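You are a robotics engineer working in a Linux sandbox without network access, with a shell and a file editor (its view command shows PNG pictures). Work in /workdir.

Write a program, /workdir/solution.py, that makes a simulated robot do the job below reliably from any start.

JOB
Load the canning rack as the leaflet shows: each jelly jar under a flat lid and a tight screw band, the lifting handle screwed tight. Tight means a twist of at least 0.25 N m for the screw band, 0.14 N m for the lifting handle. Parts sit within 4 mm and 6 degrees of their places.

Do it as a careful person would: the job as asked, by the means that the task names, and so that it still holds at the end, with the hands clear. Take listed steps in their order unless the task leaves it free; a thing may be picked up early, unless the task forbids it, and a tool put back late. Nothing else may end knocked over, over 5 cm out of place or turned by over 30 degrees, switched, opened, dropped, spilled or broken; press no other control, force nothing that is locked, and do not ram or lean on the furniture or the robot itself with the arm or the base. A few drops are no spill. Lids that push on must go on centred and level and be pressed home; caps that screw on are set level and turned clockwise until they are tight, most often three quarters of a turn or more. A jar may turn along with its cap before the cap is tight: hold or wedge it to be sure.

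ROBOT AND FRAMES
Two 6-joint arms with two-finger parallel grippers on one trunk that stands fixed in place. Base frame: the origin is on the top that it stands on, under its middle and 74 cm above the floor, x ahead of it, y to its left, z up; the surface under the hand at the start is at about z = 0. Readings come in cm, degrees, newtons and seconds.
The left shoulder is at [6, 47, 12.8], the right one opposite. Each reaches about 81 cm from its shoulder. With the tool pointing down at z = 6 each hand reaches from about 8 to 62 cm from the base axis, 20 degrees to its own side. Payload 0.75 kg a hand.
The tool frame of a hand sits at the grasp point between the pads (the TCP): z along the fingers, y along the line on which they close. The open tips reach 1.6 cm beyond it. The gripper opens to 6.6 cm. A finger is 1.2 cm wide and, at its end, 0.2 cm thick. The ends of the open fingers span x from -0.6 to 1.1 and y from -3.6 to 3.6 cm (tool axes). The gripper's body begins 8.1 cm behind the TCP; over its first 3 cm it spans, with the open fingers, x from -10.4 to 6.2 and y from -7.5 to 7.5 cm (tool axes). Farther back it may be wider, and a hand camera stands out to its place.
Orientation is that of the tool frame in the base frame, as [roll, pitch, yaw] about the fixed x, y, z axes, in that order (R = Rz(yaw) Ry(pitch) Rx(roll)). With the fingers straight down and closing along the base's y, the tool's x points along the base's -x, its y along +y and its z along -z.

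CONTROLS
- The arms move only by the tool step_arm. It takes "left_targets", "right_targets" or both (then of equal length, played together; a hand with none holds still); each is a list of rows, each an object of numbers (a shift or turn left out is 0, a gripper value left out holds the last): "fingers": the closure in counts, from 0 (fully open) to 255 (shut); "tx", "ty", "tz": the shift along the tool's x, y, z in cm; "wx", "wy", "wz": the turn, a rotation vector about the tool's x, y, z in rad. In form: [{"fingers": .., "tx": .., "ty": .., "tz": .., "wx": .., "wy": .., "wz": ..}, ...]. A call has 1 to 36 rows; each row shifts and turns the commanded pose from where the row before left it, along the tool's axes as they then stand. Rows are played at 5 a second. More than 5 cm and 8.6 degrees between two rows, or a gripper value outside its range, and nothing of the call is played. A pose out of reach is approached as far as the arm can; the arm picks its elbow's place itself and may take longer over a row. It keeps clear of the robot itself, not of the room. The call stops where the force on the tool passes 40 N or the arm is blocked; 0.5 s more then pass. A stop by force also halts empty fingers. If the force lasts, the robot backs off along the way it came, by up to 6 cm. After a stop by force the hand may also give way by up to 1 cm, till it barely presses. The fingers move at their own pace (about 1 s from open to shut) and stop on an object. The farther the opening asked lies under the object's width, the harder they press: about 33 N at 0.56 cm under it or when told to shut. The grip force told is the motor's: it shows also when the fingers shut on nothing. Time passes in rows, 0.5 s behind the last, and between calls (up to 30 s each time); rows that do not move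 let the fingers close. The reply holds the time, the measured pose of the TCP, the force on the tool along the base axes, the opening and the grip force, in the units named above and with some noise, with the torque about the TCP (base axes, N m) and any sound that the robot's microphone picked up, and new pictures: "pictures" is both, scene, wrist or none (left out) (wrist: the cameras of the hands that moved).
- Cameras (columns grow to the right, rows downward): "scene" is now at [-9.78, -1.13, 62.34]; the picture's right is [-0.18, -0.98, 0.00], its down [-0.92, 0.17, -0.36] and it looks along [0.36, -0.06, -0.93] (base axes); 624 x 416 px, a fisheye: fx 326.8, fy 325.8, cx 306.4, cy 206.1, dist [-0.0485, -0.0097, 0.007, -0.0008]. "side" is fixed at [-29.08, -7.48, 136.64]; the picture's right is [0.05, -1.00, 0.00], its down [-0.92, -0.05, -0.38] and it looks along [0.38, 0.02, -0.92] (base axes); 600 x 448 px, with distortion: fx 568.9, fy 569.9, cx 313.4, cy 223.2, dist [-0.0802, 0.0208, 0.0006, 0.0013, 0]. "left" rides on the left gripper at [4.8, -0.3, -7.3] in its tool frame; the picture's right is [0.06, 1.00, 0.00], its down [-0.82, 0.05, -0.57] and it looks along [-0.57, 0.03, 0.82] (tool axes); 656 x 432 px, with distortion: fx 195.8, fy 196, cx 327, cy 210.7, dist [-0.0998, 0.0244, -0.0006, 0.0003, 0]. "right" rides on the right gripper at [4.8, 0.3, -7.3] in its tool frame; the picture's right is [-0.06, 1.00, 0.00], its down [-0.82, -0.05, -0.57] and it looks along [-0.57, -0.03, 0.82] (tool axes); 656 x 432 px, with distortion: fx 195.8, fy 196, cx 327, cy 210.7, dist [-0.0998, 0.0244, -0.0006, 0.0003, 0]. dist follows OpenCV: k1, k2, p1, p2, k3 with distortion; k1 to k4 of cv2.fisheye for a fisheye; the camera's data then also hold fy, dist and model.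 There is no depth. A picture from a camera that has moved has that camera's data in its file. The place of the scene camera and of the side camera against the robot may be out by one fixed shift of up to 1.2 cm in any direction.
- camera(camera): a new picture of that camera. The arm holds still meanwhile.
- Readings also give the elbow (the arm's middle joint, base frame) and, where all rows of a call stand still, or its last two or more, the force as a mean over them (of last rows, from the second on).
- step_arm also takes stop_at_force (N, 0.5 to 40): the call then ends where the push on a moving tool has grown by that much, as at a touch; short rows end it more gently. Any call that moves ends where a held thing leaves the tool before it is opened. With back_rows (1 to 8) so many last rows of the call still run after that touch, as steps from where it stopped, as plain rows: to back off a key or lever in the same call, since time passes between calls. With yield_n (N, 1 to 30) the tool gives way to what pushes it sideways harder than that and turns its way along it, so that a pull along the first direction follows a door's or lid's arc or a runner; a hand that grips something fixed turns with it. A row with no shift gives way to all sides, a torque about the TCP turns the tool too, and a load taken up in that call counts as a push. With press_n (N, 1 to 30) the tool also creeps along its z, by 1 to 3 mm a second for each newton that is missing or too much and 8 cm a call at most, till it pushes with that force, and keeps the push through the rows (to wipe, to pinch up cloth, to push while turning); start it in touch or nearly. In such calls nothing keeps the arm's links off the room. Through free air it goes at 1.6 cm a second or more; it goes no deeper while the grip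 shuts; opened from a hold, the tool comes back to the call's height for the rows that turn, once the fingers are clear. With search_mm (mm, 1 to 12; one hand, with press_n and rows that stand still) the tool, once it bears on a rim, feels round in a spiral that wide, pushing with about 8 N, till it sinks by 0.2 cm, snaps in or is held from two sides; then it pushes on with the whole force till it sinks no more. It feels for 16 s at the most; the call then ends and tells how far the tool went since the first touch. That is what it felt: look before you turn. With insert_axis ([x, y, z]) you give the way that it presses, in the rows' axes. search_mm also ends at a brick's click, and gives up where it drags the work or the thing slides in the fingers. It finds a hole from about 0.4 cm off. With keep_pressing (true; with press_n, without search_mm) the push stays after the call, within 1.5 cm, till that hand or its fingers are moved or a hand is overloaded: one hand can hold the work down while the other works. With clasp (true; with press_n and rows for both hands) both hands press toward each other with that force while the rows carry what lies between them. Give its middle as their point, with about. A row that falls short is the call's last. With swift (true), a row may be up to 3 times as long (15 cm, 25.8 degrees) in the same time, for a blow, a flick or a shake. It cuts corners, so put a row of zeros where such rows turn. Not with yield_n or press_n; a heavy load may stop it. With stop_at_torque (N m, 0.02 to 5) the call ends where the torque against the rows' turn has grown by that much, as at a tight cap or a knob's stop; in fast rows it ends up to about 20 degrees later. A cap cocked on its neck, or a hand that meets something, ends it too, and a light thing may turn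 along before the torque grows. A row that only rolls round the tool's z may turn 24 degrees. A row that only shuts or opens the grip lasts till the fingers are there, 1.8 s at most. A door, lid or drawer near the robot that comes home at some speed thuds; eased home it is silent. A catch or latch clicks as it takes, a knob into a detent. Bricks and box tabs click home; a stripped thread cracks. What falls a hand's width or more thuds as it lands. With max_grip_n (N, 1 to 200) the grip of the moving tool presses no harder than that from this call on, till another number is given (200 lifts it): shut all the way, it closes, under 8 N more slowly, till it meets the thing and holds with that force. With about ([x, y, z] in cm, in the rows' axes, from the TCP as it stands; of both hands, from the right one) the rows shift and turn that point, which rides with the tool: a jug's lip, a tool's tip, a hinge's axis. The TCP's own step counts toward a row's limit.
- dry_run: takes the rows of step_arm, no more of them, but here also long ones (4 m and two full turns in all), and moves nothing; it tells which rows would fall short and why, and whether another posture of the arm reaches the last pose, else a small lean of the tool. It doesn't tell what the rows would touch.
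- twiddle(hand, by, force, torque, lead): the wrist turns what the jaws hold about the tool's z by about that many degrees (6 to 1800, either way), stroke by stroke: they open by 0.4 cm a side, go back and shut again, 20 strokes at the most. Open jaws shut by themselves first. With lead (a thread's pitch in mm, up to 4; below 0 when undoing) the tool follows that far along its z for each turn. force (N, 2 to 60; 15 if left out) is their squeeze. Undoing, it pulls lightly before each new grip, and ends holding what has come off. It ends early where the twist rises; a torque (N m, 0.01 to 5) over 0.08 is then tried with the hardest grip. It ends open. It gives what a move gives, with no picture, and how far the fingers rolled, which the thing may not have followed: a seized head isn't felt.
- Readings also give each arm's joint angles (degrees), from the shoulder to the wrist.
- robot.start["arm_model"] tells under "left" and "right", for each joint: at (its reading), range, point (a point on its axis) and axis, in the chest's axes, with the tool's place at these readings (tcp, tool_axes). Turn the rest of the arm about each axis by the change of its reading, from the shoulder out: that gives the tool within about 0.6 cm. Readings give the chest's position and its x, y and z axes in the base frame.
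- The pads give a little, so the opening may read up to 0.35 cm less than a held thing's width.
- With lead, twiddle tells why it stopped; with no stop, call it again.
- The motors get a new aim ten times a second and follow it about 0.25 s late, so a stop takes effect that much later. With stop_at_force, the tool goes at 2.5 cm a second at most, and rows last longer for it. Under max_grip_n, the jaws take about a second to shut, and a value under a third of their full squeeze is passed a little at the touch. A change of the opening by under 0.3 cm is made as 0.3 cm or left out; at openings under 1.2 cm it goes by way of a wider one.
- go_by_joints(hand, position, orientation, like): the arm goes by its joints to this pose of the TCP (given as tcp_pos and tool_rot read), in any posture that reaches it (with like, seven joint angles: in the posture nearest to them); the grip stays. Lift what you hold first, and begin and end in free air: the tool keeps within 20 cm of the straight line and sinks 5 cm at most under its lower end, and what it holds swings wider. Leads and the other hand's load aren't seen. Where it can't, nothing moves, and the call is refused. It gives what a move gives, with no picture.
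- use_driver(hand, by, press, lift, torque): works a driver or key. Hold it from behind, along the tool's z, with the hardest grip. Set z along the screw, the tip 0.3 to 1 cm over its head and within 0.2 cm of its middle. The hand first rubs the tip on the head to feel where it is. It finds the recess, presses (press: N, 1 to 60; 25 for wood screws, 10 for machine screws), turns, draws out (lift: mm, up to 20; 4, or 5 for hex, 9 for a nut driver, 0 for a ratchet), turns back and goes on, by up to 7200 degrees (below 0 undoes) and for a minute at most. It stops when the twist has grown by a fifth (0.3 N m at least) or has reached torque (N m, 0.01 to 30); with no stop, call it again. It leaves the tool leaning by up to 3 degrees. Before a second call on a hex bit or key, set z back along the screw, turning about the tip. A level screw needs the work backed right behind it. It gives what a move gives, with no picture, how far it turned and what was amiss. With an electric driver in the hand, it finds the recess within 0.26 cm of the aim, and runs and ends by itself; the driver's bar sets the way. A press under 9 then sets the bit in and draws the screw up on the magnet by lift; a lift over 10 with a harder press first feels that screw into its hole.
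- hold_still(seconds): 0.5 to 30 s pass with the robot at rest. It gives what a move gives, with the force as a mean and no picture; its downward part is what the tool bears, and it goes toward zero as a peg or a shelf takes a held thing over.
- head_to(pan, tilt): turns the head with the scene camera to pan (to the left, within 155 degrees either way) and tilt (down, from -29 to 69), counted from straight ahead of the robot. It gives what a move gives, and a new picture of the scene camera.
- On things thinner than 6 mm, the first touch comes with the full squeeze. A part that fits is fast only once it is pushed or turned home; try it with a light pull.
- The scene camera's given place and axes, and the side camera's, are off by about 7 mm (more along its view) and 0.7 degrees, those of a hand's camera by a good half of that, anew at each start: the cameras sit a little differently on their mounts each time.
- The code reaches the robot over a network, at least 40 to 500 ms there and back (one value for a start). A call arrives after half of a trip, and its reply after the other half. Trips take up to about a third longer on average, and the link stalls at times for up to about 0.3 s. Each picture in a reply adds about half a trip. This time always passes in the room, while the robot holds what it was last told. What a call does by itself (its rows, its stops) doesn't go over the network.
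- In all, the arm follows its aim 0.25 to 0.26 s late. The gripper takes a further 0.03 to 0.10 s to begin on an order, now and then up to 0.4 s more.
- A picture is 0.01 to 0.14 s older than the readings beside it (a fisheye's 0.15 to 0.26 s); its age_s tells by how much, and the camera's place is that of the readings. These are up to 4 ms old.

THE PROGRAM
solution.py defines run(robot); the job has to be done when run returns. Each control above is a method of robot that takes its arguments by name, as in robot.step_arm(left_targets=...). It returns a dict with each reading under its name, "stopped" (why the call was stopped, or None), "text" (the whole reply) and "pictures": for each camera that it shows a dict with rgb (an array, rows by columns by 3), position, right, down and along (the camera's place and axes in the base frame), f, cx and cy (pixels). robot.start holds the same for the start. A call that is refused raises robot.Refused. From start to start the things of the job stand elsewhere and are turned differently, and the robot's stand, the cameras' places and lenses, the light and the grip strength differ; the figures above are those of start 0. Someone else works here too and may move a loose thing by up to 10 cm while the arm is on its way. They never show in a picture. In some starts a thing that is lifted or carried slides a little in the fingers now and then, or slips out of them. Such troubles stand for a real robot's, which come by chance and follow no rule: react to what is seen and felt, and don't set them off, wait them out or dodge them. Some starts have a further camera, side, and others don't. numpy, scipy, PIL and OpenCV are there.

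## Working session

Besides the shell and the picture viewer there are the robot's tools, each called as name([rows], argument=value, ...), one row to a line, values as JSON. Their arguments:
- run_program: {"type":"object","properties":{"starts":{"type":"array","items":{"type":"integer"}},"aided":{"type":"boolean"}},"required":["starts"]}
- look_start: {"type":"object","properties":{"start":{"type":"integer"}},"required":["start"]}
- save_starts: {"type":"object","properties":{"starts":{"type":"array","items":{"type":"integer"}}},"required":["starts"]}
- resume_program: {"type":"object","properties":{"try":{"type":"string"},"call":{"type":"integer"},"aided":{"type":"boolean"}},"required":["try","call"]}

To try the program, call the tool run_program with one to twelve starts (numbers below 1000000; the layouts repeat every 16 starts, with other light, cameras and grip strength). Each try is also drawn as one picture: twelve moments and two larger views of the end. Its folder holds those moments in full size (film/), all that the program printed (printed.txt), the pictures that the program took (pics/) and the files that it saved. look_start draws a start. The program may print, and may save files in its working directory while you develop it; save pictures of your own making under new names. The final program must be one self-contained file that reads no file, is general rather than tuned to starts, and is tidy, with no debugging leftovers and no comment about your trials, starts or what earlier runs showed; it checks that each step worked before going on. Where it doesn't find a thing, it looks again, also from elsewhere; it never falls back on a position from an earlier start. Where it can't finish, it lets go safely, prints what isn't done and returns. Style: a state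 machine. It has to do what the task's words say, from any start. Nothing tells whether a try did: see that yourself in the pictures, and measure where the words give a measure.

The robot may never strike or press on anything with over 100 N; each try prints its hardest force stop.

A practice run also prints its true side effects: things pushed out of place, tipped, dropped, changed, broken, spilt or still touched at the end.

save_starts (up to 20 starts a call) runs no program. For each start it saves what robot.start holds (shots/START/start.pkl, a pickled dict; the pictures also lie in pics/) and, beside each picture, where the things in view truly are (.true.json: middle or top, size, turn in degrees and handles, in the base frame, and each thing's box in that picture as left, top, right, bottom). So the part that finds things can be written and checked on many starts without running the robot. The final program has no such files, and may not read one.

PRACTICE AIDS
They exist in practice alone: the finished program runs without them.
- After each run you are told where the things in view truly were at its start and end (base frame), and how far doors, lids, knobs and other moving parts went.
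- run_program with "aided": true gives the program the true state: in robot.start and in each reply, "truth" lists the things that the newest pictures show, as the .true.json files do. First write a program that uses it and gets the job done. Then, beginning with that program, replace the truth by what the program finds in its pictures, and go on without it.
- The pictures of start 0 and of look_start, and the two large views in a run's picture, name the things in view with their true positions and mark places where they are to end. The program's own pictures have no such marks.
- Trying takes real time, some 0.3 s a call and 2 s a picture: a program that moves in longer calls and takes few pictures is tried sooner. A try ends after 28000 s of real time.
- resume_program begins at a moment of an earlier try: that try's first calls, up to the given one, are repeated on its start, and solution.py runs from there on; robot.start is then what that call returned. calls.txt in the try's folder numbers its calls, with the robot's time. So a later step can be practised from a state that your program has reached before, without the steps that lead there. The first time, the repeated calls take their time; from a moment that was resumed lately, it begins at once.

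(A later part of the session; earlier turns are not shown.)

run_program(starts=[108,109,110,111,112,113,114,115,101,102,103,107], aided=true)

```text
start 108: the program ran to its end; ended at 1744 s after 925 calls; force stops 0; side effects: none; picture: runs/020_start108/film.png
truly, at the start (base frame, cm): canning rack middle [25.9, -8.9, 1.7], turned -93.0 degrees; homemade jelly jar middle [24.2, 8.0, 3.3], turned -163.0 degrees; flat lid middle [23.1, -28.5, 1.7], turned -93.0 degrees; homemade jelly jar middle [-0.3, 23.2, 3.3], turned -145.0 degrees; flat lid middle [22.7, -36.5, 1.7], turned -93.0 degrees; homemade jelly jar middle [41.4, 29.9, 3.3], turned -175.0 degrees; flat lid middle [22.4, -44.5, 1.7], turned -93.0 degrees; homemade jelly jar middle [38.1, 15.5, 3.3], turned -118.0 degrees; flat lid middle [22.0, -52.5, 1.7], turned -93.0 degrees; screw band middle [15.3, 7.0, 0.7], turned 95.0 degrees; screw band middle [6.5, -29.3, 0.7], turned -167.0 degrees; screw band middle [7.4, -10.4, 0.7], turned -7.0 degrees; screw band middle [39.3, -31.4, 0.7], turned 66.0 degrees; lifting handle middle [25.2, 20.6, 1.5], turned 154.0 degrees; lid board middle [22.5, -40.5, 0.7], turned -93.0 degrees; leaflet middle [56.7, -6.8, 13.3], turned -84.0 degrees
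truly, at the end (base frame, cm): canning rack middle [26.1, -8.5, 1.7], turned -93.0 degrees; homemade jelly jar middle [30.4, -13.3, 4.0], turned -1.0 degrees; flat lid middle [21.7, -3.7, 7.3], turned 53.0 degrees; homemade jelly jar middle [21.2, -12.7, 4.0], turned 69.0 degrees; flat lid middle [31.0, -4.2, 7.3], turned 37.0 degrees; homemade jelly jar middle [31.0, -4.2, 4.0], turned -42.0 degrees; flat lid middle [21.3, -12.7, 7.3], turned 55.0 degrees; homemade jelly jar middle [21.7, -3.7, 4.0], turned 2.0 degrees; flat lid middle [30.5, -13.2, 7.3], turned 85.0 degrees; screw band middle [31.0, -4.2, 7.0], turned 84.0 degrees; screw band middle [30.4, -13.3, 7.0], turned 168.0 degrees; screw band middle [21.7, -3.7, 7.0], turned 118.0 degrees; screw band middle [21.2, -12.7, 7.0], turned 90.0 degrees; lifting handle middle [26.1, -8.5, 7.7], turned -163.0 degrees; lid board middle [22.5, -40.5, 0.7], turned -93.0 degrees
1 ] z 12.80 f 5.0 F [ 1.7  1.3 12.6] twist 0.07 open 2.9
    893 screw q6 -59 off [0.08 0.1 ] z 12.80 f 5.0 F [ 1.6  2.1 12.6] twist 0.07 open 2.9
    894 screw q6 -45 off [0.08 0.09] z 12.79 f 5.0 F [ 1.1  2.2 13.3] twist 0.05 open 2.9
    895 screw q6 -31 off [0.07 0.09] z 12.79 f 5.0 F [ 0.7  1.9 13.8] twist 0.04 open 2.9
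    896 screw q6 -17 off [0.07 0.09] z 12.78 f 5.0 F [ 1.5  1.9 13.2] twist 0.07 open 2.9
    897 screw q6 -3 off [0.06 0.09] z 12.77 f 5.0 F [ 0.6  1.3 12.3] twist 0.1 open 2.9
    898 screw q6 11 off [0.06 0.09] z 12.77 f 5.0 F [ 0.9  1.6 11.8] twist 0.08 open 2.9
    899 screw q6 25 off [0.05 0.08] z 12.76 f 5.0 F [-1.1 -1.7 10.2] twist 0.09 open 2.9
    900 screw q6 39 off [0.05 0.09] z 12.76 f 5.0 F [-0.3 -0.5 10.8] twist 0.06 open 2.9
    901 screw q6 53 off [0.04 0.09] z 12.75 f 5.0 F [-1.3 -0.4 10.1] twist 0.09 open 2.9
    902 screw q6 67 off [0.04 0.09] z 12.75 f 5.0 F [-0.6 -2.2 11.1] twist 0.08 open 2.9
    903 screw q6 81 off [0.04 0.12] z 12.72 f 5.0 F [-0.9 -0.8 10.3] twist 0.06 open 2.9
    904 screw q6 95 off [0.04 0.12] z 12.72 f 5.0 F [ 0.6  0.8 13.4] twist 0.09 open 2.9
    905 screw q6 109 off [0.05 0.12] z 12.71 f 5.0 F [ 1.1  2.4 11.8] twist 0.07 open 2.9
    906 screw q6 123 off [0.05 0.13] z 12.71 f 5.0 F [ 2.9  7.1 17.8] twist 0.07 open 2.9
    907 screw q6 137 off [0.05 0.13] z 12.70 f 5.0 F [ 4.5  7.8 16.8] twist 0.09 open 2.9
    908 screw q6 151 off [0.06 0.13] z 12.70 f 5.0 F [ 3.9  8.1 17.8] twist 0.04 open 2.9
    909 screw q6 165 off [0.06 0.12] z 12.69 f 5.0 F [ 1.4  3.7 13.4] twist 0.11 open 2.9
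    910 screw q6 169 off [0.07 0.12] z 12.69 f 5.0 F [-0.3  0.1 11.8] twist 0.06 open 2.9
    912 settle right [25.76 -8.56 12.9 ] from [ 0.1   0.11 -0.16] to [ 0.1   0.11 -0.16] tilt 0.5 calls 0
    914 grip right 2.9 22.1 moved [-0.02 -0.02  0.  ] M [-0.18  0.06 -0.07]
    915 screw q6 -88 off [0.1 0.1] z 12.73 f 5.0 F [-1.8 -3.7  6. ] twist 0.2 open 2.9
    916 screw q6 -81 off [0.1  0.11] z 12.66 f 10.0 F [-0.3 -0.8 14.8] twist 0.23 open 2.9
    917 screw q6 -74 off [0.05 0.09] z 12.43 f 11.0 F [ 2.8  3.5 18.2] twist 0.25 open 2.9
    918 screw q6 -67 off [0.07 0.05] z 12.32 f 12.0 F [ 3.4  6.5 23.8] twist 0.32 open 2.9
921 t=1731 inspect right handle 4
    924 rack True [25.82 -8.37] -3.7 [-0.28  0.13]
    924 measure handle [25.82 -8.37  2.25] -> handle [25.83 -8.38  1.98] 0.83 err [-0.27  0.12 -0.07] tilt 0.0/0.0
924 t=1737 finish right handle 4
The rack is loaded.
END calls 925 time 1743.7 troubles 1

start 109: the program ran to its end; ended at 1573 s after 892 calls; force stops 0; side effects: none; picture: runs/020_start109/film.png
truly, at the start (base frame, cm): canning rack middle [29.4, -5.5, 1.7], turned -83.0 degrees; homemade jelly jar middle [10.3, -5.4, 3.3], turned 93.0 degrees; flat lid middle [24.9, -21.7, 1.7], turned -87.0 degrees; homemade jelly jar middle [32.2, 37.5, 3.3], turned -166.0 degrees; flat lid middle [25.3, -29.7, 1.7], turned -87.0 degrees; homemade jelly jar middle [37.1, 14.0, 3.3], turned 46.0 degrees; flat lid middle [25.7, -37.7, 1.7], turned -87.0 degrees; homemade jelly jar middle [10.4, 21.8, 3.3], turned -104.0 degrees; flat lid middle [26.0, -45.7, 1.7], turned -87.0 degrees; screw band middle [37.4, -38.3, 0.7], turned -13.0 degrees; screw band middle [2.7, -30.5, 0.7], turned 86.0 degrees; screw band middle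 [39.1, -23.6, 0.7], turned 159.0 degrees; screw band middle [7.3, -20.7, 0.7], turned -71.0 degrees; lifting handle middle [34.8, 25.5, 1.5], turned 123.0 degrees; lid board middle [25.5, -33.7, 0.7], turned -87.0 degrees; leaflet middle [62.5, -14.7, 13.3], turned -82.0 degrees
truly, at the end (base frame, cm): canning rack middle [29.6, -5.4, 1.7], turned -83.0 degrees; homemade jelly jar middle [25.8, -10.5, 4.0], turned -108.0 degrees; flat lid middle [25.8, -10.5, 7.3], turned -2.0 degrees; homemade jelly jar middle [24.5, -1.6, 4.0], turned -127.0 degrees; flat lid middle [33.6, -0.5, 7.3], turned 35.0 degrees; homemade jelly jar middle [34.8, -9.3, 4.0], turned -179.0 degrees; flat lid middle [24.4, -1.6, 7.3], turned 60.0 degrees; homemade jelly jar middle [33.6, -0.4, 4.0], turned 22.0 degrees; flat lid middle [34.9, -9.4, 7.3], turned 68.0 degrees; screw band middle [24.5, -1.6, 7.0], turned 49.0 degrees; screw band middle [34.8, -9.3, 7.0], turned 21.0 degrees; screw band middle [25.8, -10.5, 7.0], turned -163.0 degrees; screw band middle [33.6, -0.4, 7.0], turned -87.0 degrees; lifting handle middle [29.6, -5.4, 7.7], turned -133.0 degrees; lid board middle [25.5, -33.7, 0.7], turned -87.0 degrees
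5] twist 0.03 open 2.88
    860 screw q6 -58 off [0.07 0.03] z 12.77 f 5.0 F [ 4.3  6.7 16.3] twist 0.06 open 2.88
    861 screw q6 -44 off [0.06 0.03] z 12.77 f 5.0 F [ 4.7  6.7 17. ] twist 0.07 open 2.88
    862 screw q6 -31 off [0.06 0.02] z 12.77 f 5.0 F [ 2.8  4.3 14.2] twist 0.04 open 2.88
    863 screw q6 -16 off [0.05 0.02] z 12.76 f 5.0 F [ 3.7  6.3 16.6] twist 0.08 open 2.88
    864 screw q6 -2 off [0.04 0.03] z 12.76 f 5.0 F [ 1.2  0.7 13.5] twist 0.05 open 2.88
    865 screw q6 11 off [0.04 0.03] z 12.75 f 5.0 F [ 4.4  6.6 16.4] twist 0.07 open 2.88
    866 screw q6 25 off [0.03 0.03] z 12.75 f 5.0 F [ 4.9  7.2 16.9] twist 0.08 open 2.88
    867 screw q6 39 off [0.03 0.03] z 12.75 f 5.0 F [ 6.4 10.7 17.9] twist 0.06 open 2.88
    868 screw q6 53 off [0.03 0.04] z 12.75 f 5.0 F [ 3.7  6.6 16.4] twist 0.04 open 2.88
    869 screw q6 67 off [0.04 0.08] z 12.74 f 5.0 F [ 7.8 12.9 19.1] twist 0.07 open 2.88
    870 screw q6 82 off [0.04 0.08] z 12.74 f 5.0 F [-1.7 -3.9  8.5] twist 0.07 open 2.88
    871 screw q6 95 off [0.04 0.09] z 12.74 f 5.0 F [ 1.6  1.3 11.5] twist 0.08 open 2.88
    872 screw q6 109 off [0.05 0.08] z 12.73 f 5.0 F [ 2.9  4.5 15.1] twist 0.09 open 2.88
    873 screw q6 123 off [0.05 0.09] z 12.73 f 5.0 F [ 1.6  1.2 11.4] twist 0.12 open 2.88
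    874 screw q6 137 off [0.05 0.09] z 12.72 f 5.0 F [ 0.9  2.6 12. ] twist 0.07 open 2.88
    875 screw q6 152 off [0.06 0.09] z 12.72 f 5.0 F [ 3.   4.7 14.5] twist 0.08 open 2.88
    876 screw q6 166 off [0.06 0.09] z 12.72 f 5.0 F [ 2.7  4.  15.2] twist 0.08 open 2.88
    877 screw q6 170 off [0.06 0.09] z 12.72 f 5.0 F [ 0.7  0.9 12.1] twist 0.1 open 2.88
    879 settle right [29.14 -5.12 12.9 ] from [ 0.07  0.09 -0.16] to [ 0.07  0.09 -0.16] tilt 0.2 calls 0
    881 grip right 2.88 31.0 moved [ 0.02 -0.04  0.02] M [ 0.36 -0.39  0.03]
    882 screw q6 -87 off [0.07 0.03] z 12.84 f 5.0 F [ 3.4  5.6 15.6] twist 0.21 open 2.88
    883 screw q6 -80 off [0.06 0.02] z 12.84 f 10.0 F [ 5.9  8.7 23.6] twist 0.21 open 2.88
    884 screw q6 -73 off [ 0.05 -0.  ] z 12.74 f 11.0 F [ 5.7  7.9 24.5] twist 0.26 open 2.88
    885 screw q6 -66 off [ 0.05 -0.01] z 12.71 f 12.0 F [ 6.   9.1 26.1] twist 0.26 open 2.88
888 t=1561 inspect right handle 4
    891 rack True [29.16 -5.02] 8.3 [-0.44  0.38]
    891 measure handle [29.16 -5.02  2.25] -> handle [29.17 -5.07  1.94] 0.89 err [-0.43  0.33 -0.11] tilt 0.0/0.0 BIG
891 t=1566 finish right handle 4
The rack is loaded.
END calls 892 time 1572.8 troubles 0

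start 110: the program ran to its end; ended at 1987 s after 950 calls; force stops 0; side effects: none; picture: runs/020_start110/film.png
truly, at the start (base frame, cm): canning rack middle [30.3, 0.5, 1.7], turned -88.0 degrees; homemade jelly jar middle [33.2, 16.7, 3.3], turned 7.0 degrees; flat lid middle [41.1, -15.1, 1.7], turned -83.0 degrees; homemade jelly jar middle [25.2, 41.9, 3.3], turned 30.0 degrees; flat lid middle [42.0, -23.0, 1.7], turned -83.0 degrees; homemade jelly jar middle [39.0, 31.9, 3.3], turned 69.0 degrees; flat lid middle [43.0, -30.9, 1.7], turned -83.0 degrees; homemade jelly jar middle [24.9, 27.1, 3.3], turned -144.0 degrees; flat lid middle [43.9, -38.9, 1.7], turned -83.0 degrees; screw band middle [15.3, 2.5, 0.7], turned 95.0 degrees; screw band middle [28.0, -50.4, 0.7], turned -178.0 degrees; screw band middle [19.5, -46.1, 0.7], turned 178.0 degrees; screw band middle [22.4, -19.8, 0.7], turned -92.0 degrees; lifting handle middle [3.1, 19.9, 1.5], turned -42.0 degrees; lid board middle [42.5, -27.0, 0.7], turned -83.0 degrees; leaflet middle [61.5, 3.6, 13.3], turned -95.0 degrees
truly, at the end (base frame, cm): canning rack middle [30.4, 0.5, 1.7], turned -89.0 degrees; homemade jelly jar middle [25.6, 4.9, 4.0], turned 158.0 degrees; flat lid middle [35.0, 5.1, 7.3], turned 93.0 degrees; homemade jelly jar middle [35.1, -4.1, 4.0], turned 55.0 degrees; flat lid middle [26.0, -4.2, 7.3], turned 55.0 degrees; homemade jelly jar middle [34.9, 5.1, 4.0], turned 148.0 degrees; flat lid middle [25.7, 4.9, 7.3], turned 129.0 degrees; homemade jelly jar middle [26.0, -4.2, 4.0], turned -58.0 degrees; flat lid middle [35.2, -4.1, 7.3], turned 64.0 degrees; screw band middle [34.9, 5.1, 7.0], turned 75.0 degrees; screw band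 middle [35.1, -4.1, 7.0], turned -102.0 degrees; screw band middle [25.6, 4.9, 7.0], turned 149.0 degrees; screw band middle [26.0, -4.2, 7.0], turned -73.0 degrees; lifting handle middle [30.4, 0.5, 7.7], turned -103.0 degrees; lid board middle [42.5, -27.0, 0.7], turned -83.0 degrees
wist 0.06 open 2.87
    918 screw q6 -59 off [-0.11  0.05] z 13.08 f 5.0 F [-1.4 -0.3 13.8] twist 0.04 open 2.87
    919 screw q6 -45 off [-0.11  0.07] z 13.08 f 5.0 F [-1.6  1.4 13.6] twist 0.08 open 2.87
    920 screw q6 -31 off [-0.09  0.09] z 13.07 f 5.0 F [-1.4  2.8 13.3] twist 0.04 open 2.87
    921 screw q6 -17 off [-0.08  0.1 ] z 13.07 f 5.0 F [-7.8 14.3  6.6] twist 0.02 open 2.87
    922 screw q6 -3 off [-0.07  0.11] z 13.08 f 5.0 F [ 2.6 -6.  19.2] twist 0.07 open 2.87
    923 screw q6 11 off [-0.05  0.12] z 13.07 f 5.0 F [ 1.8 -3.2 16.7] twist 0.07 open 2.87
    924 screw q6 25 off [-0.02  0.12] z 13.07 f 5.0 F [-3.2  6.9 11.8] twist 0.08 open 2.87
    925 screw q6 39 off [-0.01  0.11] z 13.04 f 5.0 F [ 4.2 -6.6 17.8] twist 0.06 open 2.87
    926 screw q6 53 off [0.01 0.11] z 13.03 f 5.0 F [ 3.4 -5.1 17.9] twist 0.11 open 2.87
    927 screw q6 67 off [0.03 0.09] z 13.02 f 5.0 F [-3.6  7.1 10.8] twist 0.03 open 2.87
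    928 screw q6 81 off [0.06 0.1 ] z 13.04 f 5.0 F [ 1.7 -5.3 17.9] twist 0.04 open 2.87
    929 screw q6 95 off [0.07 0.09] z 13.04 f 5.0 F [-3.5  7.3 10. ] twist 0.06 open 2.87
    930 screw q6 109 off [0.07 0.07] z 13.03 f 5.0 F [-0.9  0.9 13.8] twist 0.06 open 2.87
    931 screw q6 123 off [0.08 0.05] z 13.03 f 5.0 F [-1.   4.3 11.2] twist 0.07 open 2.87
    932 screw q6 137 off [0.06 0.04] z 13.00 f 5.0 F [ 4.1 -6.6 16.4] twist 0.05 open 2.87
    933 screw q6 151 off [0.06 0.02] z 12.99 f 5.0 F [ 3.1 -4.6 16.9] twist 0.07 open 2.87
    934 screw q6 165 off [0.04 0.  ] z 12.98 f 5.0 F [  6.5 -11.2  19.5] twist 0.06 open 2.87
    935 screw q6 169 off [ 0.04 -0.01] z 12.98 f 5.0 F [-2.3  6.6  9.8] twist 0.07 open 2.87
    937 settle left [30.5   0.27 12.9 ] from [0.05 0.01 0.07] to [0.05 0.01 0.07] tilt 0.1 calls 0
    939 grip left 2.87 32.2 moved [-0.02  0.   -0.  ] M [-0.47 -0.13  0.01]
    940 screw q6 -87 off [0.03 0.01] z 12.90 f 5.0 F [ 2.8 -4.3 15.5] twist 0.18 open 2.87
    941 screw q6 -81 off [0.02 0.03] z 12.89 f 10.0 F [ 4.  -8.  22.2] twist 0.22 open 2.87
    942 screw q6 -74 off [0.04 0.02] z 12.68 f 11.0 F [ 0.4 -0.1 17.7] twist 0.26 open 2.87
    943 screw q6 -67 off [0.02 0.03] z 12.57 f 12.0 F [ 1.2 -2.7 22.9] twist 0.32 open 2.87
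946 t=1974 inspect left handle 4
    949 rack True [30.55  0.23] 0.6 [ 0.15 -0.27]
    949 measure handle [30.55  0.23  2.25] -> handle [30.48  0.24  2.12] 0.92 err [ 0.08 -0.26  0.07] tilt 0.0/0.0
949 t=1980 finish left handle 4
The rack is loaded.
END calls 950 time 1987.2 troubles 0

start 111: the program ran to its end; ended at 545 s after 293 calls; force stops 6, the hardest at 40 N; side effects: none; picture: runs/020_start111/film.png
truly, at the start (base frame, cm): canning rack middle [28.8, 5.0, 1.7], turned -90.0 degrees; homemade jelly jar middle [10.7, 1.9, 3.3], turned -19.0 degrees; flat lid middle [30.8, -12.7, 1.7], turned -91.0 degrees; homemade jelly jar middle [38.7, 22.2, 3.3], turned -56.0 degrees; flat lid middle [30.6, -20.7, 1.7], turned -91.0 degrees; homemade jelly jar middle [19.4, 21.1, 3.3], turned 4.0 degrees; flat lid middle [30.5, -28.7, 1.7], turned -91.0 degrees; homemade jelly jar middle [14.5, 30.0, 3.3], turned 67.0 degrees; flat lid middle [30.3, -36.7, 1.7], turned -91.0 degrees; screw band middle [6.9, -16.5, 0.7], turned 104.0 degrees; screw band middle [39.8, -11.9, 0.7], turned -132.0 degrees; screw band middle [9.6, -28.3, 0.7], turned 100.0 degrees; screw band middle [21.3, -38.8, 0.7], turned 32.0 degrees; lifting handle middle [34.5, 34.1, 1.5], turned 125.0 degrees; leaflet middle [57.3, 5.7, 13.3], turned -96.0 degrees; lid board middle [30.6, -24.7, 0.7], turned -91.0 degrees
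truly, at the end (base frame, cm): canning rack middle [28.8, 5.0, 1.7], turned -90.0 degrees; homemade jelly jar middle [33.5, 9.7, 4.0], turned 117.0 degrees; flat lid middle [30.8, -12.7, 1.7], turned -91.0 degrees; homemade jelly jar middle [33.8, 18.4, 2.7], turned -56.0 degrees; flat lid middle [30.6, -20.7, 1.7], turned -91.0 degrees; homemade jelly jar middle [24.3, 0.3, 4.0], turned 163.0 degrees; flat lid middle [30.5, -28.7, 1.7], turned -91.0 degrees; homemade jelly jar middle [14.5, 30.0, 3.3], turned 67.0 degrees; flat lid middle [30.3, -36.7, 1.7], turned -91.0 degrees; screw band middle [6.9, -16.5, 0.7], turned 104.0 degrees; screw band middle [39.8, -11.9, 0.7], turned -132.0 degrees; screw band middle [9.6, -28.3, 0.7], turned 100.0 degrees; screw band middle [21.3, -38.8, 0.7], turned 32.0 degrees; lifting handle middle [34.5, 34.1, 1.5], turned 125.0 degrees; lid board middle [30.6, -24.7, 0.7], turned -91.0 degrees
urvey lid [ 29.25 -37.75   1.5 ] 0.83 err [-1.05 -1.05  0.03] tilt 0.0/0.0 BIG
    270    survey band [  5.5  -16.75   0.  ] 0.85 err [-1.4  -0.25  0.05] tilt 0.0/0.0 BIG
    270    survey band [  8.   -28.75   0.  ] 0.84 err [-1.6  -0.45  0.05] tilt 0.0/0.0 BIG
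    270    survey band [ 39.25 -12.5    0.  ] 0.83 err [-0.55 -0.6   0.05] tilt 0.0/0.0 BIG
    270    survey band [ 19.75 -39.75   0.  ] 0.81 err [-1.55 -0.95  0.05] tilt 0.0/0.0 BIG
    270    survey handle [37.68 30.09  1.5 ] 0.75 err [0.02 0.67 0.  ] tilt 90.0/90.0 BIG
270 t=497 search left jar 3
      ! 271 None {'stops so far': '6, the hardest at 40 N'}
      ! 272 None {'stops so far': '6, the hardest at 40 N'}
      ! 273 None {'stops so far': '6, the hardest at 40 N'}
      ! 274 None {'stops so far': '6, the hardest at 40 N'}
      ! 275 None {'stops so far': '6, the hardest at 40 N'}
      ! 276 None {'stops so far': '6, the hardest at 40 N'}
      ! 277 None {'stops so far': '6, the hardest at 40 N'}
      ! 278 None {'stops so far': '6, the hardest at 40 N'}
      ! 279 None {'stops so far': '6, the hardest at 40 N'}
      ! 280 None {'stops so far': '6, the hardest at 40 N'}
      ! 281 None {'stops so far': '6, the hardest at 40 N'}
      ! 282 None {'stops so far': '6, the hardest at 40 N'}
      ! 283 None {'stops so far': '6, the hardest at 40 N'}
      ! 284 None {'stops so far': '6, the hardest at 40 N'}
      ! 285 None {'stops so far': '6, the hardest at 40 N'}
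      ! 286 None {'stops so far': '6, the hardest at 40 N'}
      ! 287 None {'stops so far': '6, the hardest at 40 N'}
      ! 288 None {'stops so far': '6, the hardest at 40 N'}
      ! 289 None {'stops so far': '6, the hardest at 40 N'}
      ! 290 None {'stops so far': '6, the hardest at 40 N'}
      ! 291 None {'stops so far': '6, the hardest at 40 N'}
      ! 292 None {'stops so far': '6, the hardest at 40 N'}
      ! 293 stopped in row 18 (left hand): the force on the tool passed its limit at 40 N (the readings are from after the stop); the commanded pose is now the measured one {'stops so far': '7, the hardest at 40 N', 'stopped in row 18 (left hand)': 'the force on the tool passed its limit at 40 N (the readings are from after the stop); the commanded pose is now the measured one'}
search: the left hand was stopped: stopped in row 18 (left hand): the force on the tool passed its limit at 40 N (the readings are from after the stop); the commanded pose is now the measured one
293 t=544 recover left jar 3
STOP_AT

start 112: the program ran to its end; ended at 1870 s after 975 calls; force stops 0; side effects: none; picture: runs/020_start112/film.png
truly, at the start (base frame, cm): canning rack middle [28.8, 0.0, 1.7], turned -90.0 degrees; homemade jelly jar middle [23.5, 41.8, 3.3], turned 177.0 degrees; flat lid middle [31.1, -15.4, 1.7], turned -91.0 degrees; homemade jelly jar middle [18.1, 31.9, 3.3], turned 58.0 degrees; flat lid middle [30.9, -23.4, 1.7], turned -91.0 degrees; homemade jelly jar middle [23.1, 17.6, 3.3], turned -145.0 degrees; flat lid middle [30.7, -31.4, 1.7], turned -91.0 degrees; homemade jelly jar middle [35.4, 18.2, 3.3], turned 0.0 degrees; flat lid middle [30.5, -39.4, 1.7], turned -91.0 degrees; screw band middle [40.0, -19.7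, 0.7], turned 70.0 degrees; screw band middle [0.4, -23.9, 0.7], turned -41.0 degrees; screw band middle [16.0, -16.5, 0.7], turned -64.0 degrees; screw band middle [20.3, -47.8, 0.7], turned 54.0 degrees; lifting handle middle [12.0, 5.2, 1.5], turned -96.0 degrees; lid board middle [30.8, -27.4, 0.7], turned -91.0 degrees; leaflet middle [59.4, 3.2, 13.3], turned -84.0 degrees
truly, at the end (base frame, cm): canning rack middle [29.0, -0.2, 1.7], turned -91.0 degrees; homemade jelly jar middle [33.6, -4.8, 4.0], turned -176.0 degrees; flat lid middle [33.7, -4.8, 7.3], turned -13.0 degrees; homemade jelly jar middle [33.7, 4.2, 4.0], turned 150.0 degrees; flat lid middle [24.4, 4.4, 7.3], turned -50.0 degrees; homemade jelly jar middle [24.5, 4.3, 4.0], turned -137.0 degrees; flat lid middle [24.4, -4.8, 7.3], turned 102.0 degrees; homemade jelly jar middle [24.5, -4.7, 4.0], turned 131.0 degrees; flat lid middle [33.7, 4.2, 7.3], turned -51.0 degrees; screw band middle [24.5, -4.7, 7.0], turned -170.0 degrees; screw band middle [33.6, -4.8, 7.0], turned -80.0 degrees; screw band middle [24.5, 4.3, 7.0], turned -161.0 degrees; screw band middle [33.7, 4.2, 7.0], turned -14.0 degrees; lifting handle middle [29.0, -0.2, 7.7], turned -95.0 degrees; lid board middle [30.8, -27.4, 0.7], turned -91.0 degrees
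ls 1
    943 grip left 2.88 32.8 moved [ 0.03 -0.05 -0.  ] M [ 0.17  0.02 -0.01]
    944 screw q6 -87 off [-0.07 -0.09] z 12.74 f 5.0 F [-7.4 14.6  4.6] twist 0.07 open 2.88
    945 screw q6 -73 off [-0.07 -0.07] z 12.74 f 5.0 F [-0.8 -2.4 13.4] twist 0.04 open 2.88
    946 screw q6 -59 off [-0.07 -0.05] z 12.73 f 5.0 F [-1.5  1.  10.5] twist 0.04 open 2.88
    947 screw q6 -45 off [-0.06 -0.03] z 12.73 f 5.0 F [-5.6 10.   6.9] twist 0.04 open 2.88
    948 screw q6 -31 off [-0.05 -0.01] z 12.73 f 5.0 F [-6.8 16.8  4.6] twist 0.09 open 2.88
    949 screw q6 -17 off [-0.03  0.  ] z 12.74 f 5.0 F [-3.6  6.9 12.1] twist 0.06 open 2.88
    950 screw q6 -2 off [-0.01  0.01] z 12.73 f 5.0 F [ 0.8 -3.4 15.8] twist 0.07 open 2.88
    951 screw q6 11 off [0.01 0.02] z 12.72 f 5.0 F [-2.9  6.6  9.4] twist 0.07 open 2.88
    952 screw q6 26 off [0.05 0.01] z 12.70 f 5.0 F [ 0.5 -0.4 12.8] twist 0.08 open 2.88
    953 screw q6 39 off [0.07 0.01] z 12.70 f 5.0 F [-1.8  6.  10.2] twist 0.09 open 2.88
    954 screw q6 53 off [0.09 0.  ] z 12.69 f 5.0 F [  6.4 -11.6  19.8] twist 0.08 open 2.88
    955 screw q6 68 off [ 0.1  -0.01] z 12.69 f 5.0 F [ 3.3 -6.1 17. ] twist 0.06 open 2.88
    956 screw q6 81 off [ 0.1  -0.02] z 12.69 f 5.0 F [ 3.  -4.8 15.9] twist 0.07 open 2.88
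    957 screw q6 95 off [ 0.11 -0.04] z 12.68 f 5.0 F [ 0.9 -0.8 13. ] twist 0.11 open 2.88
    958 screw q6 109 off [ 0.11 -0.05] z 12.67 f 5.0 F [  6.6 -12.5  19.3] twist 0.08 open 2.88
    959 screw q6 123 off [ 0.1  -0.07] z 12.66 f 5.0 F [ 4.  -8.7 16.5] twist 0.05 open 2.88
    960 screw q6 137 off [ 0.09 -0.09] z 12.66 f 5.0 F [  5.2 -10.7  16.9] twist 0.09 open 2.88
    961 screw q6 151 off [ 0.07 -0.1 ] z 12.65 f 5.0 F [ 3.6 -6.6 14.1] twist 0.11 open 2.88
    962 screw q6 165 off [ 0.06 -0.12] z 12.65 f 5.0 F [  5.5 -10.3  18.1] twist 0.13 open 2.88
    963 screw q6 169 off [ 0.05 -0.12] z 12.65 f 5.0 F [ 2.3 -4.4 14.8] twist 0.13 open 2.88
    965 settle left [28.8  -0.01 12.9 ] from [ 0.06 -0.12 -0.23] to [ 0.06 -0.12 -0.23] tilt 0.3 calls 0
    967 grip left 2.88 32.9 moved [-0.02  0.03  0.01] M [-0.09 -0.14  0.01]
    968 screw q6 -88 off [ 0.   -0.13] z 12.79 f 5.0 F [-1.3 -2.4 13.8] twist 0.29 open 2.88
971 t=1850 inspect left handle 4
    974 rack True [28.85 -0.03] -0.4 [-0.15  0.17]
    974 measure handle [28.85 -0.03  2.25] -> handle [28.83 -0.08  2.02] 0.82 err [-0.17  0.12 -0.03] tilt 0.0/0.0
974 t=1863 finish right handle 4
The rack is loaded.
END calls 975 time 1870.2 troubles 2

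start 113: the program ran to its end; ended at 1065 s after 548 calls; force stops 0; side effects: none; picture: runs/020_start113/film.png
truly, at the start (base frame, cm): canning rack middle [35.0, 10.7, 1.7], turned 93.0 degrees; homemade jelly jar middle [31.5, 31.8, 3.3], turned 176.0 degrees; flat lid middle [26.6, -6.2, 1.7], turned -83.0 degrees; homemade jelly jar middle [21.7, 33.0, 3.3], turned -121.0 degrees; flat lid middle [27.6, -14.1, 1.7], turned -83.0 degrees; homemade jelly jar middle [43.9, 45.4, 3.3], turned 57.0 degrees; flat lid middle [28.6, -22.0, 1.7], turned -83.0 degrees; homemade jelly jar middle [17.6, 15.1, 3.3], turned -122.0 degrees; flat lid middle [29.6, -30.0, 1.7], turned -83.0 degrees; screw band middle [14.6, 0.9, 0.7], turned 115.0 degrees; screw band middle [18.5, -15.8, 0.7], turned -13.0 degrees; screw band middle [41.9, -9.8, 0.7], turned 74.0 degrees; screw band middle [2.8, -24.6, 0.7], turned 47.0 degrees; lifting handle middle [16.8, 26.5, 1.5], turned -63.0 degrees; lid board middle [28.1, -18.1, 0.7], turned -83.0 degrees; leaflet middle [62.8, 6.2, 13.3], turned -103.0 degrees
truly, at the end (base frame, cm): canning rack middle [35.1, 10.7, 1.7], turned 93.0 degrees; homemade jelly jar middle [30.7, 5.7, 4.0], turned -47.0 degrees; flat lid middle [26.6, -6.2, 1.7], turned -83.0 degrees; homemade jelly jar middle [30.2, 15.0, 4.0], turned 18.0 degrees; flat lid middle [27.6, -14.1, 1.7], turned -83.0 degrees; homemade jelly jar middle [40.4, 5.2, 4.7], turned -173.0 degrees; flat lid middle [28.6, -22.0, 1.7], turned -83.0 degrees; homemade jelly jar middle [39.4, 15.6, 4.0], turned 70.0 degrees; flat lid middle [29.6, -30.0, 1.7], turned -83.0 degrees; screw band middle [14.6, 0.9, 0.7], turned 115.0 degrees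; screw band middle [18.5, -15.8, 0.7], turned -13.0 degrees; screw band middle [41.9, -9.8, 0.7], turned 74.0 degrees; screw band middle [2.8, -24.6, 0.7], turned 47.0 degrees; lifting handle middle [16.8, 26.5, 1.5], turned -63.0 degrees
  381    survey lid [ 29.5 -29.5   1.5] 0.85 err [-0.1   0.5   0.03] tilt 0.0/0.0 BIG
    381    survey lid [26.75 -5.75  1.5 ] 0.83 err [0.15 0.45 0.03] tilt 0.0/0.0 BIG
    381    survey band [14.75  1.5   0.  ] 0.87 err [0.15 0.6  0.05] tilt 0.0/0.0 BIG
    381    survey band [ 18.5  -15.25   0.  ] 0.86 err [0.   0.55 0.05] tilt 0.0/0.0 BIG
    381    survey band [41.75 -9.25  0.  ] 0.85 err [-0.15  0.55  0.05] tilt 0.0/0.0 BIG
    381    survey band [  2.75 -23.75   0.  ] 0.79 err [-0.05  0.85  0.05] tilt 0.0/0.0 BIG
    381    survey handle [12.46 24.18  1.5 ] 0.71 err [0.55 0.5  0.  ] tilt 90.0/90.0 BIG
381 t=728 search right jar 3
choose: no jar is to be seen
434 t=836 recover right jar 3
436 t=839 survey right jar 3
    438    survey lid [ 27.5  -13.75   1.5 ] 0.92 err [-0.1   0.35  0.03] tilt 0.0/0.0
    438    survey lid [ 28.5  -21.75   1.5 ] 0.91 err [-0.1   0.25  0.03] tilt 0.0/0.0
    438    survey lid [26.5  -5.75  1.5 ] 0.86 err [-0.1   0.45  0.03] tilt 0.0/0.0 BIG
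    438    survey lid [ 29.5  -29.75   1.5 ] 0.85 err [-0.1   0.25  0.03] tilt 0.0/0.0
    438    survey band [ 18.25 -15.25   0.  ] 0.87 err [-0.25  0.55  0.05] tilt 0.0/0.0 BIG
    438    survey band [14.25  1.25  0.  ] 0.87 err [-0.35  0.35  0.05] tilt 0.0/0.0 BIG
    438    survey band [41.75 -9.5   0.  ] 0.83 err [-0.15  0.3   0.05] tilt 0.0/0.0
    438    survey band [  2.5 -24.    0. ] 0.82 err [-0.3   0.6   0.05] tilt 0.0/0.0 BIG
    438    survey handle [11.96 23.93  1.5 ] 0.71 err [0.05 0.25 0.  ] tilt 90.0/90.0
438 t=843 search right jar 3
choose: no jar is to be seen
491 t=951 recover right jar 3
493 t=953 survey right jar 3
    495    survey lid [ 28.5 -22.    1.5] 0.92 err [-0.1   0.    0.03] tilt 0.0/0.0
    495    survey lid [ 27.5 -14.    1.5] 0.92 err [-0.1   0.1   0.03] tilt 0.0/0.0
    495    survey lid [26.5 -6.   1.5] 0.86 err [-0.1   0.2   0.03] tilt 0.0/0.0
    495    survey lid [ 29.5 -30.    1.5] 0.85 err [-0.1   0.    0.03] tilt 0.0/0.0
    495    survey band [ 18.25 -15.75   0.  ] 0.87 err [-0.25  0.05  0.05] tilt 0.0/0.0
    495    survey band [14.5  1.   0. ] 0.87 err [-0.1   0.1   0.05] tilt 0.0/0.0
    495    survey band [41.75 -9.75  0.  ] 0.85 err [-0.15  0.05  0.05] tilt 0.0/0.0
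    495    survey band [  2.5 -24.5   0. ] 0.83 err [-0.3   0.1   0.05] tilt 0.0/0.0
    495    survey handle [16.5 25.   0. ] 0.68 err [-0.3  -1.5   4.15] tilt 0.0/90.0 BIG
495 t=957 search right jar 3
choose: no jar is to be seen
548 t=1065 recover right jar 3
STOP_AT

start 114: the program ran to its end; ended at 791 s after 470 calls; force stops 7, the hardest at 48 N; side effects: none; picture: runs/020_start114/film.png
truly, at the start (base frame, cm): canning rack middle [31.6, -8.4, 1.7], turned -91.0 degrees; homemade jelly jar middle [24.5, 7.2, 3.3], turned -114.0 degrees; flat lid middle [30.0, -25.9, 1.7], turned -90.0 degrees; homemade jelly jar middle [4.0, 9.4, 3.3], turned -108.0 degrees; flat lid middle [30.1, -33.9, 1.7], turned -90.0 degrees; homemade jelly jar middle [23.4, 24.1, 3.3], turned -113.0 degrees; flat lid middle [30.1, -41.9, 1.7], turned -90.0 degrees; homemade jelly jar middle [10.3, 32.6, 3.3], turned 177.0 degrees; flat lid middle [30.1, -49.9, 1.7], turned -90.0 degrees; screw band middle [20.8, -24.3, 0.7], turned -79.0 degrees; screw band middle [3.3, -13.5, 0.7], turned -18.0 degrees; screw band middle [38.3, -57.9, 0.7], turned 81.0 degrees; screw band middle [21.6, -39.3, 0.7], turned -5.0 degrees; lifting handle middle [43.3, 17.4, 1.5], turned 82.0 degrees; lid board middle [30.1, -37.9, 0.7], turned -90.0 degrees; leaflet middle [59.1, -22.4, 13.3], turned -95.0 degrees
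truly, at the end (base frame, cm): canning rack middle [31.6, -8.4, 1.7], turned -91.0 degrees; homemade jelly jar middle [36.2, -13.0, 4.0], turned -2.0 degrees; flat lid middle [27.1, -12.9, 7.3], turned 93.0 degrees; homemade jelly jar middle [27.1, -3.7, 4.0], turned 68.0 degrees; flat lid middle [29.9, -18.3, 0.9], turned 143.0 degrees; homemade jelly jar middle [27.1, -12.9, 4.0], turned 16.0 degrees; flat lid middle [30.1, -41.9, 1.7], turned -90.0 degrees; homemade jelly jar middle [36.2, -3.8, 4.0], turned -79.0 degrees; flat lid middle [30.1, -49.9, 1.7], turned -90.0 degrees; screw band middle [20.8, -24.3, 0.7], turned -79.0 degrees; screw band middle [3.3, -13.5, 0.7], turned -18.0 degrees; screw band middle [38.3, -57.9, 0.7], turned 81.0 degrees; screw band middle [21.6, -39.3, 0.7], turned -5.0 degrees; lifting handle middle [43.3, 17.4, 1.5], turned 82.0 degrees; lid board middle [30.1, -37.9, 0.7], turned -90.0 degrees; leaflet middle [59.1, -22.4, 13.3], turned -95.0 degrees
0
    447    survey lid [ 29.75 -49.75   1.5 ] 0.67 err [-0.35  0.15  0.03] tilt 0.0/0.0
    447    survey band [ 20.25 -24.25   0.  ] 0.84 err [-0.55  0.05  0.05] tilt 0.0/0.0 BIG
    447    survey band [ 21. -39.   0.] 0.84 err [-0.6   0.3   0.05] tilt 0.0/0.0 BIG
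    447    survey band [  3.   -13.25   0.  ] 0.82 err [-0.3   0.25  0.05] tilt 0.0/0.0
    447    survey band [ 37.5 -57.5   0. ] 0.65 err [-0.8   0.4   0.05] tilt 0.0/0.0 BIG
    447    survey handle [40.7  12.84  1.5 ] 0.76 err [-0.49  0.68  0.  ] tilt 90.0/90.0 BIG
447 t=750 search left lid 0
      ! 448 None {'stops so far': '6, the hardest at 48 N'}
      ! 449 None {'stops so far': '6, the hardest at 48 N'}
      ! 450 None {'stops so far': '6, the hardest at 48 N'}
      ! 451 None {'stops so far': '6, the hardest at 48 N'}
      ! 452 None {'stops so far': '6, the hardest at 48 N'}
      ! 453 None {'stops so far': '6, the hardest at 48 N'}
      ! 454 None {'stops so far': '6, the hardest at 48 N'}
      ! 455 None {'stops so far': '6, the hardest at 48 N'}
      ! 456 None {'stops so far': '6, the hardest at 48 N'}
      ! 457 None {'stops so far': '6, the hardest at 48 N'}
      ! 458 None {'stops so far': '6, the hardest at 48 N'}
      ! 459 None {'stops so far': '6, the hardest at 48 N'}
      ! 460 None {'stops so far': '6, the hardest at 48 N'}
      ! 461 None {'stops so far': '6, the hardest at 48 N'}
      ! 462 None {'stops so far': '6, the hardest at 48 N'}
      ! 463 None {'stops so far': '6, the hardest at 48 N'}
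      ! 464 None {'stops so far': '6, the hardest at 48 N'}
      ! 465 None {'stops so far': '6, the hardest at 48 N'}
      ! 466 None {'stops so far': '6, the hardest at 48 N'}
      ! 467 None {'stops so far': '6, the hardest at 48 N'}
      ! 468 None {'stops so far': '6, the hardest at 48 N'}
      ! 469 None {'stops so far': '6, the hardest at 48 N'}
      ! 470 stopped in row 10 (left hand): the force on the tool passed its limit at 40 N (the readings are from after the stop); the commanded pose is now the measured one {'stops so far': '7, the hardest at 48 N', 'stopped in row 10 (left hand)': 'the force on the tool passed its limit at 40 N (the readings are from after the stop); the commanded pose is now the measured one'}
search: the left hand was stopped: stopped in row 10 (left hand): the force on the tool passed its limit at 40 N (the readings are from after the stop); the commanded pose is now the measured one
470 t=791 recover left lid 0
STOP_AT

start 115: the program ran to its end; ended at 594 s after 358 calls; force stops 6, the hardest at 50 N; side effects: none; picture: runs/020_start115/film.png
truly, at the start (base frame, cm): canning rack middle [30.6, 1.9, 1.7], turned -78.0 degrees; homemade jelly jar middle [12.2, 15.8, 3.3], turned 10.0 degrees; flat lid middle [28.2, -15.5, 1.7], turned -88.0 degrees; homemade jelly jar middle [19.4, 37.9, 3.3], turned 17.0 degrees; flat lid middle [28.5, -23.5, 1.7], turned -88.0 degrees; homemade jelly jar middle [21.7, 20.5, 3.3], turned -50.0 degrees; flat lid middle [28.7, -31.5, 1.7], turned -88.0 degrees; homemade jelly jar middle [39.1, 28.8, 3.3], turned 115.0 degrees; flat lid middle [28.9, -39.5, 1.7], turned -88.0 degrees; screw band middle [10.6, -0.9, 0.7], turned -11.0 degrees; screw band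 middle [43.1, -31.0, 0.7], turned -29.0 degrees; screw band middle [16.8, -33.7, 0.7], turned -102.0 degrees; screw band middle [17.7, -18.0, 0.7], turned 162.0 degrees; lifting handle middle [14.3, 30.5, 1.5], turned 174.0 degrees; lid board middle [28.6, -27.5, 0.7], turned -88.0 degrees; leaflet middle [60.9, 4.0, 13.3], turned -99.0 degrees
truly, at the end (base frame, cm): canning rack middle [30.6, 1.9, 1.7], turned -78.0 degrees; homemade jelly jar middle [34.3, 7.3, 4.0], turned 151.0 degrees; flat lid middle [28.2, -15.5, 1.7], turned -88.0 degrees; homemade jelly jar middle [36.1, -1.6, 4.0], turned 153.0 degrees; flat lid middle [4.1, -25.6, 0.2], turned 51.0 degrees; homemade jelly jar middle [25.3, 5.4, 4.0], turned 59.0 degrees; flat lid middle [28.7, -31.5, 1.7], turned -88.0 degrees; homemade jelly jar middle [27.0, -3.6, 4.0], turned -118.0 degrees; flat lid middle [28.9, -39.5, 1.7], turned -88.0 degrees; screw band middle [10.6, -0.9, 0.7], turned -11.0 degrees; screw band middle [43.1, -31.0, 0.7], turned -29.0 degrees; screw band middle [16.8, -33.7, 0.7], turned -102.0 degrees; screw band middle [17.7, -18.0, 0.7], turned 162.0 degrees; lifting handle middle [14.3, 30.5, 1.5], turned 174.0 degrees; lid board middle [28.6, -27.5, 0.7], turned -88.0 degrees
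 far': '5, the hardest at 50 N'}
      ! 342 None {'stops so far': '5, the hardest at 50 N'}
    342    survey lid [ 29.  -33.    1.5] 0.87 err [ 0.3  -1.5   0.03] tilt 0.0/0.0 BIG
    342    survey lid [ 28.5  -16.25   1.5 ] 0.83 err [ 0.3  -0.75  0.03] tilt 0.0/0.0 BIG
    342    survey lid [ 29.5  -41.25   1.5 ] 0.79 err [ 0.6  -1.75  0.03] tilt 0.0/0.0 BIG
    342    survey band [ 9.75 -1.25  0.  ] 0.87 err [-0.85 -0.35  0.05] tilt 0.0/0.0 BIG
    342    survey band [ 17.25 -19.     0.  ] 0.86 err [-0.45 -1.    0.05] tilt 0.0/0.0 BIG
    342    survey band [ 16.5  -35.25   0.  ] 0.82 err [-0.3  -1.55  0.05] tilt 0.0/0.0 BIG
    342    survey band [ 44. -32.   0.] 0.78 err [ 0.9  -1.    0.05] tilt 0.0/0.0 BIG
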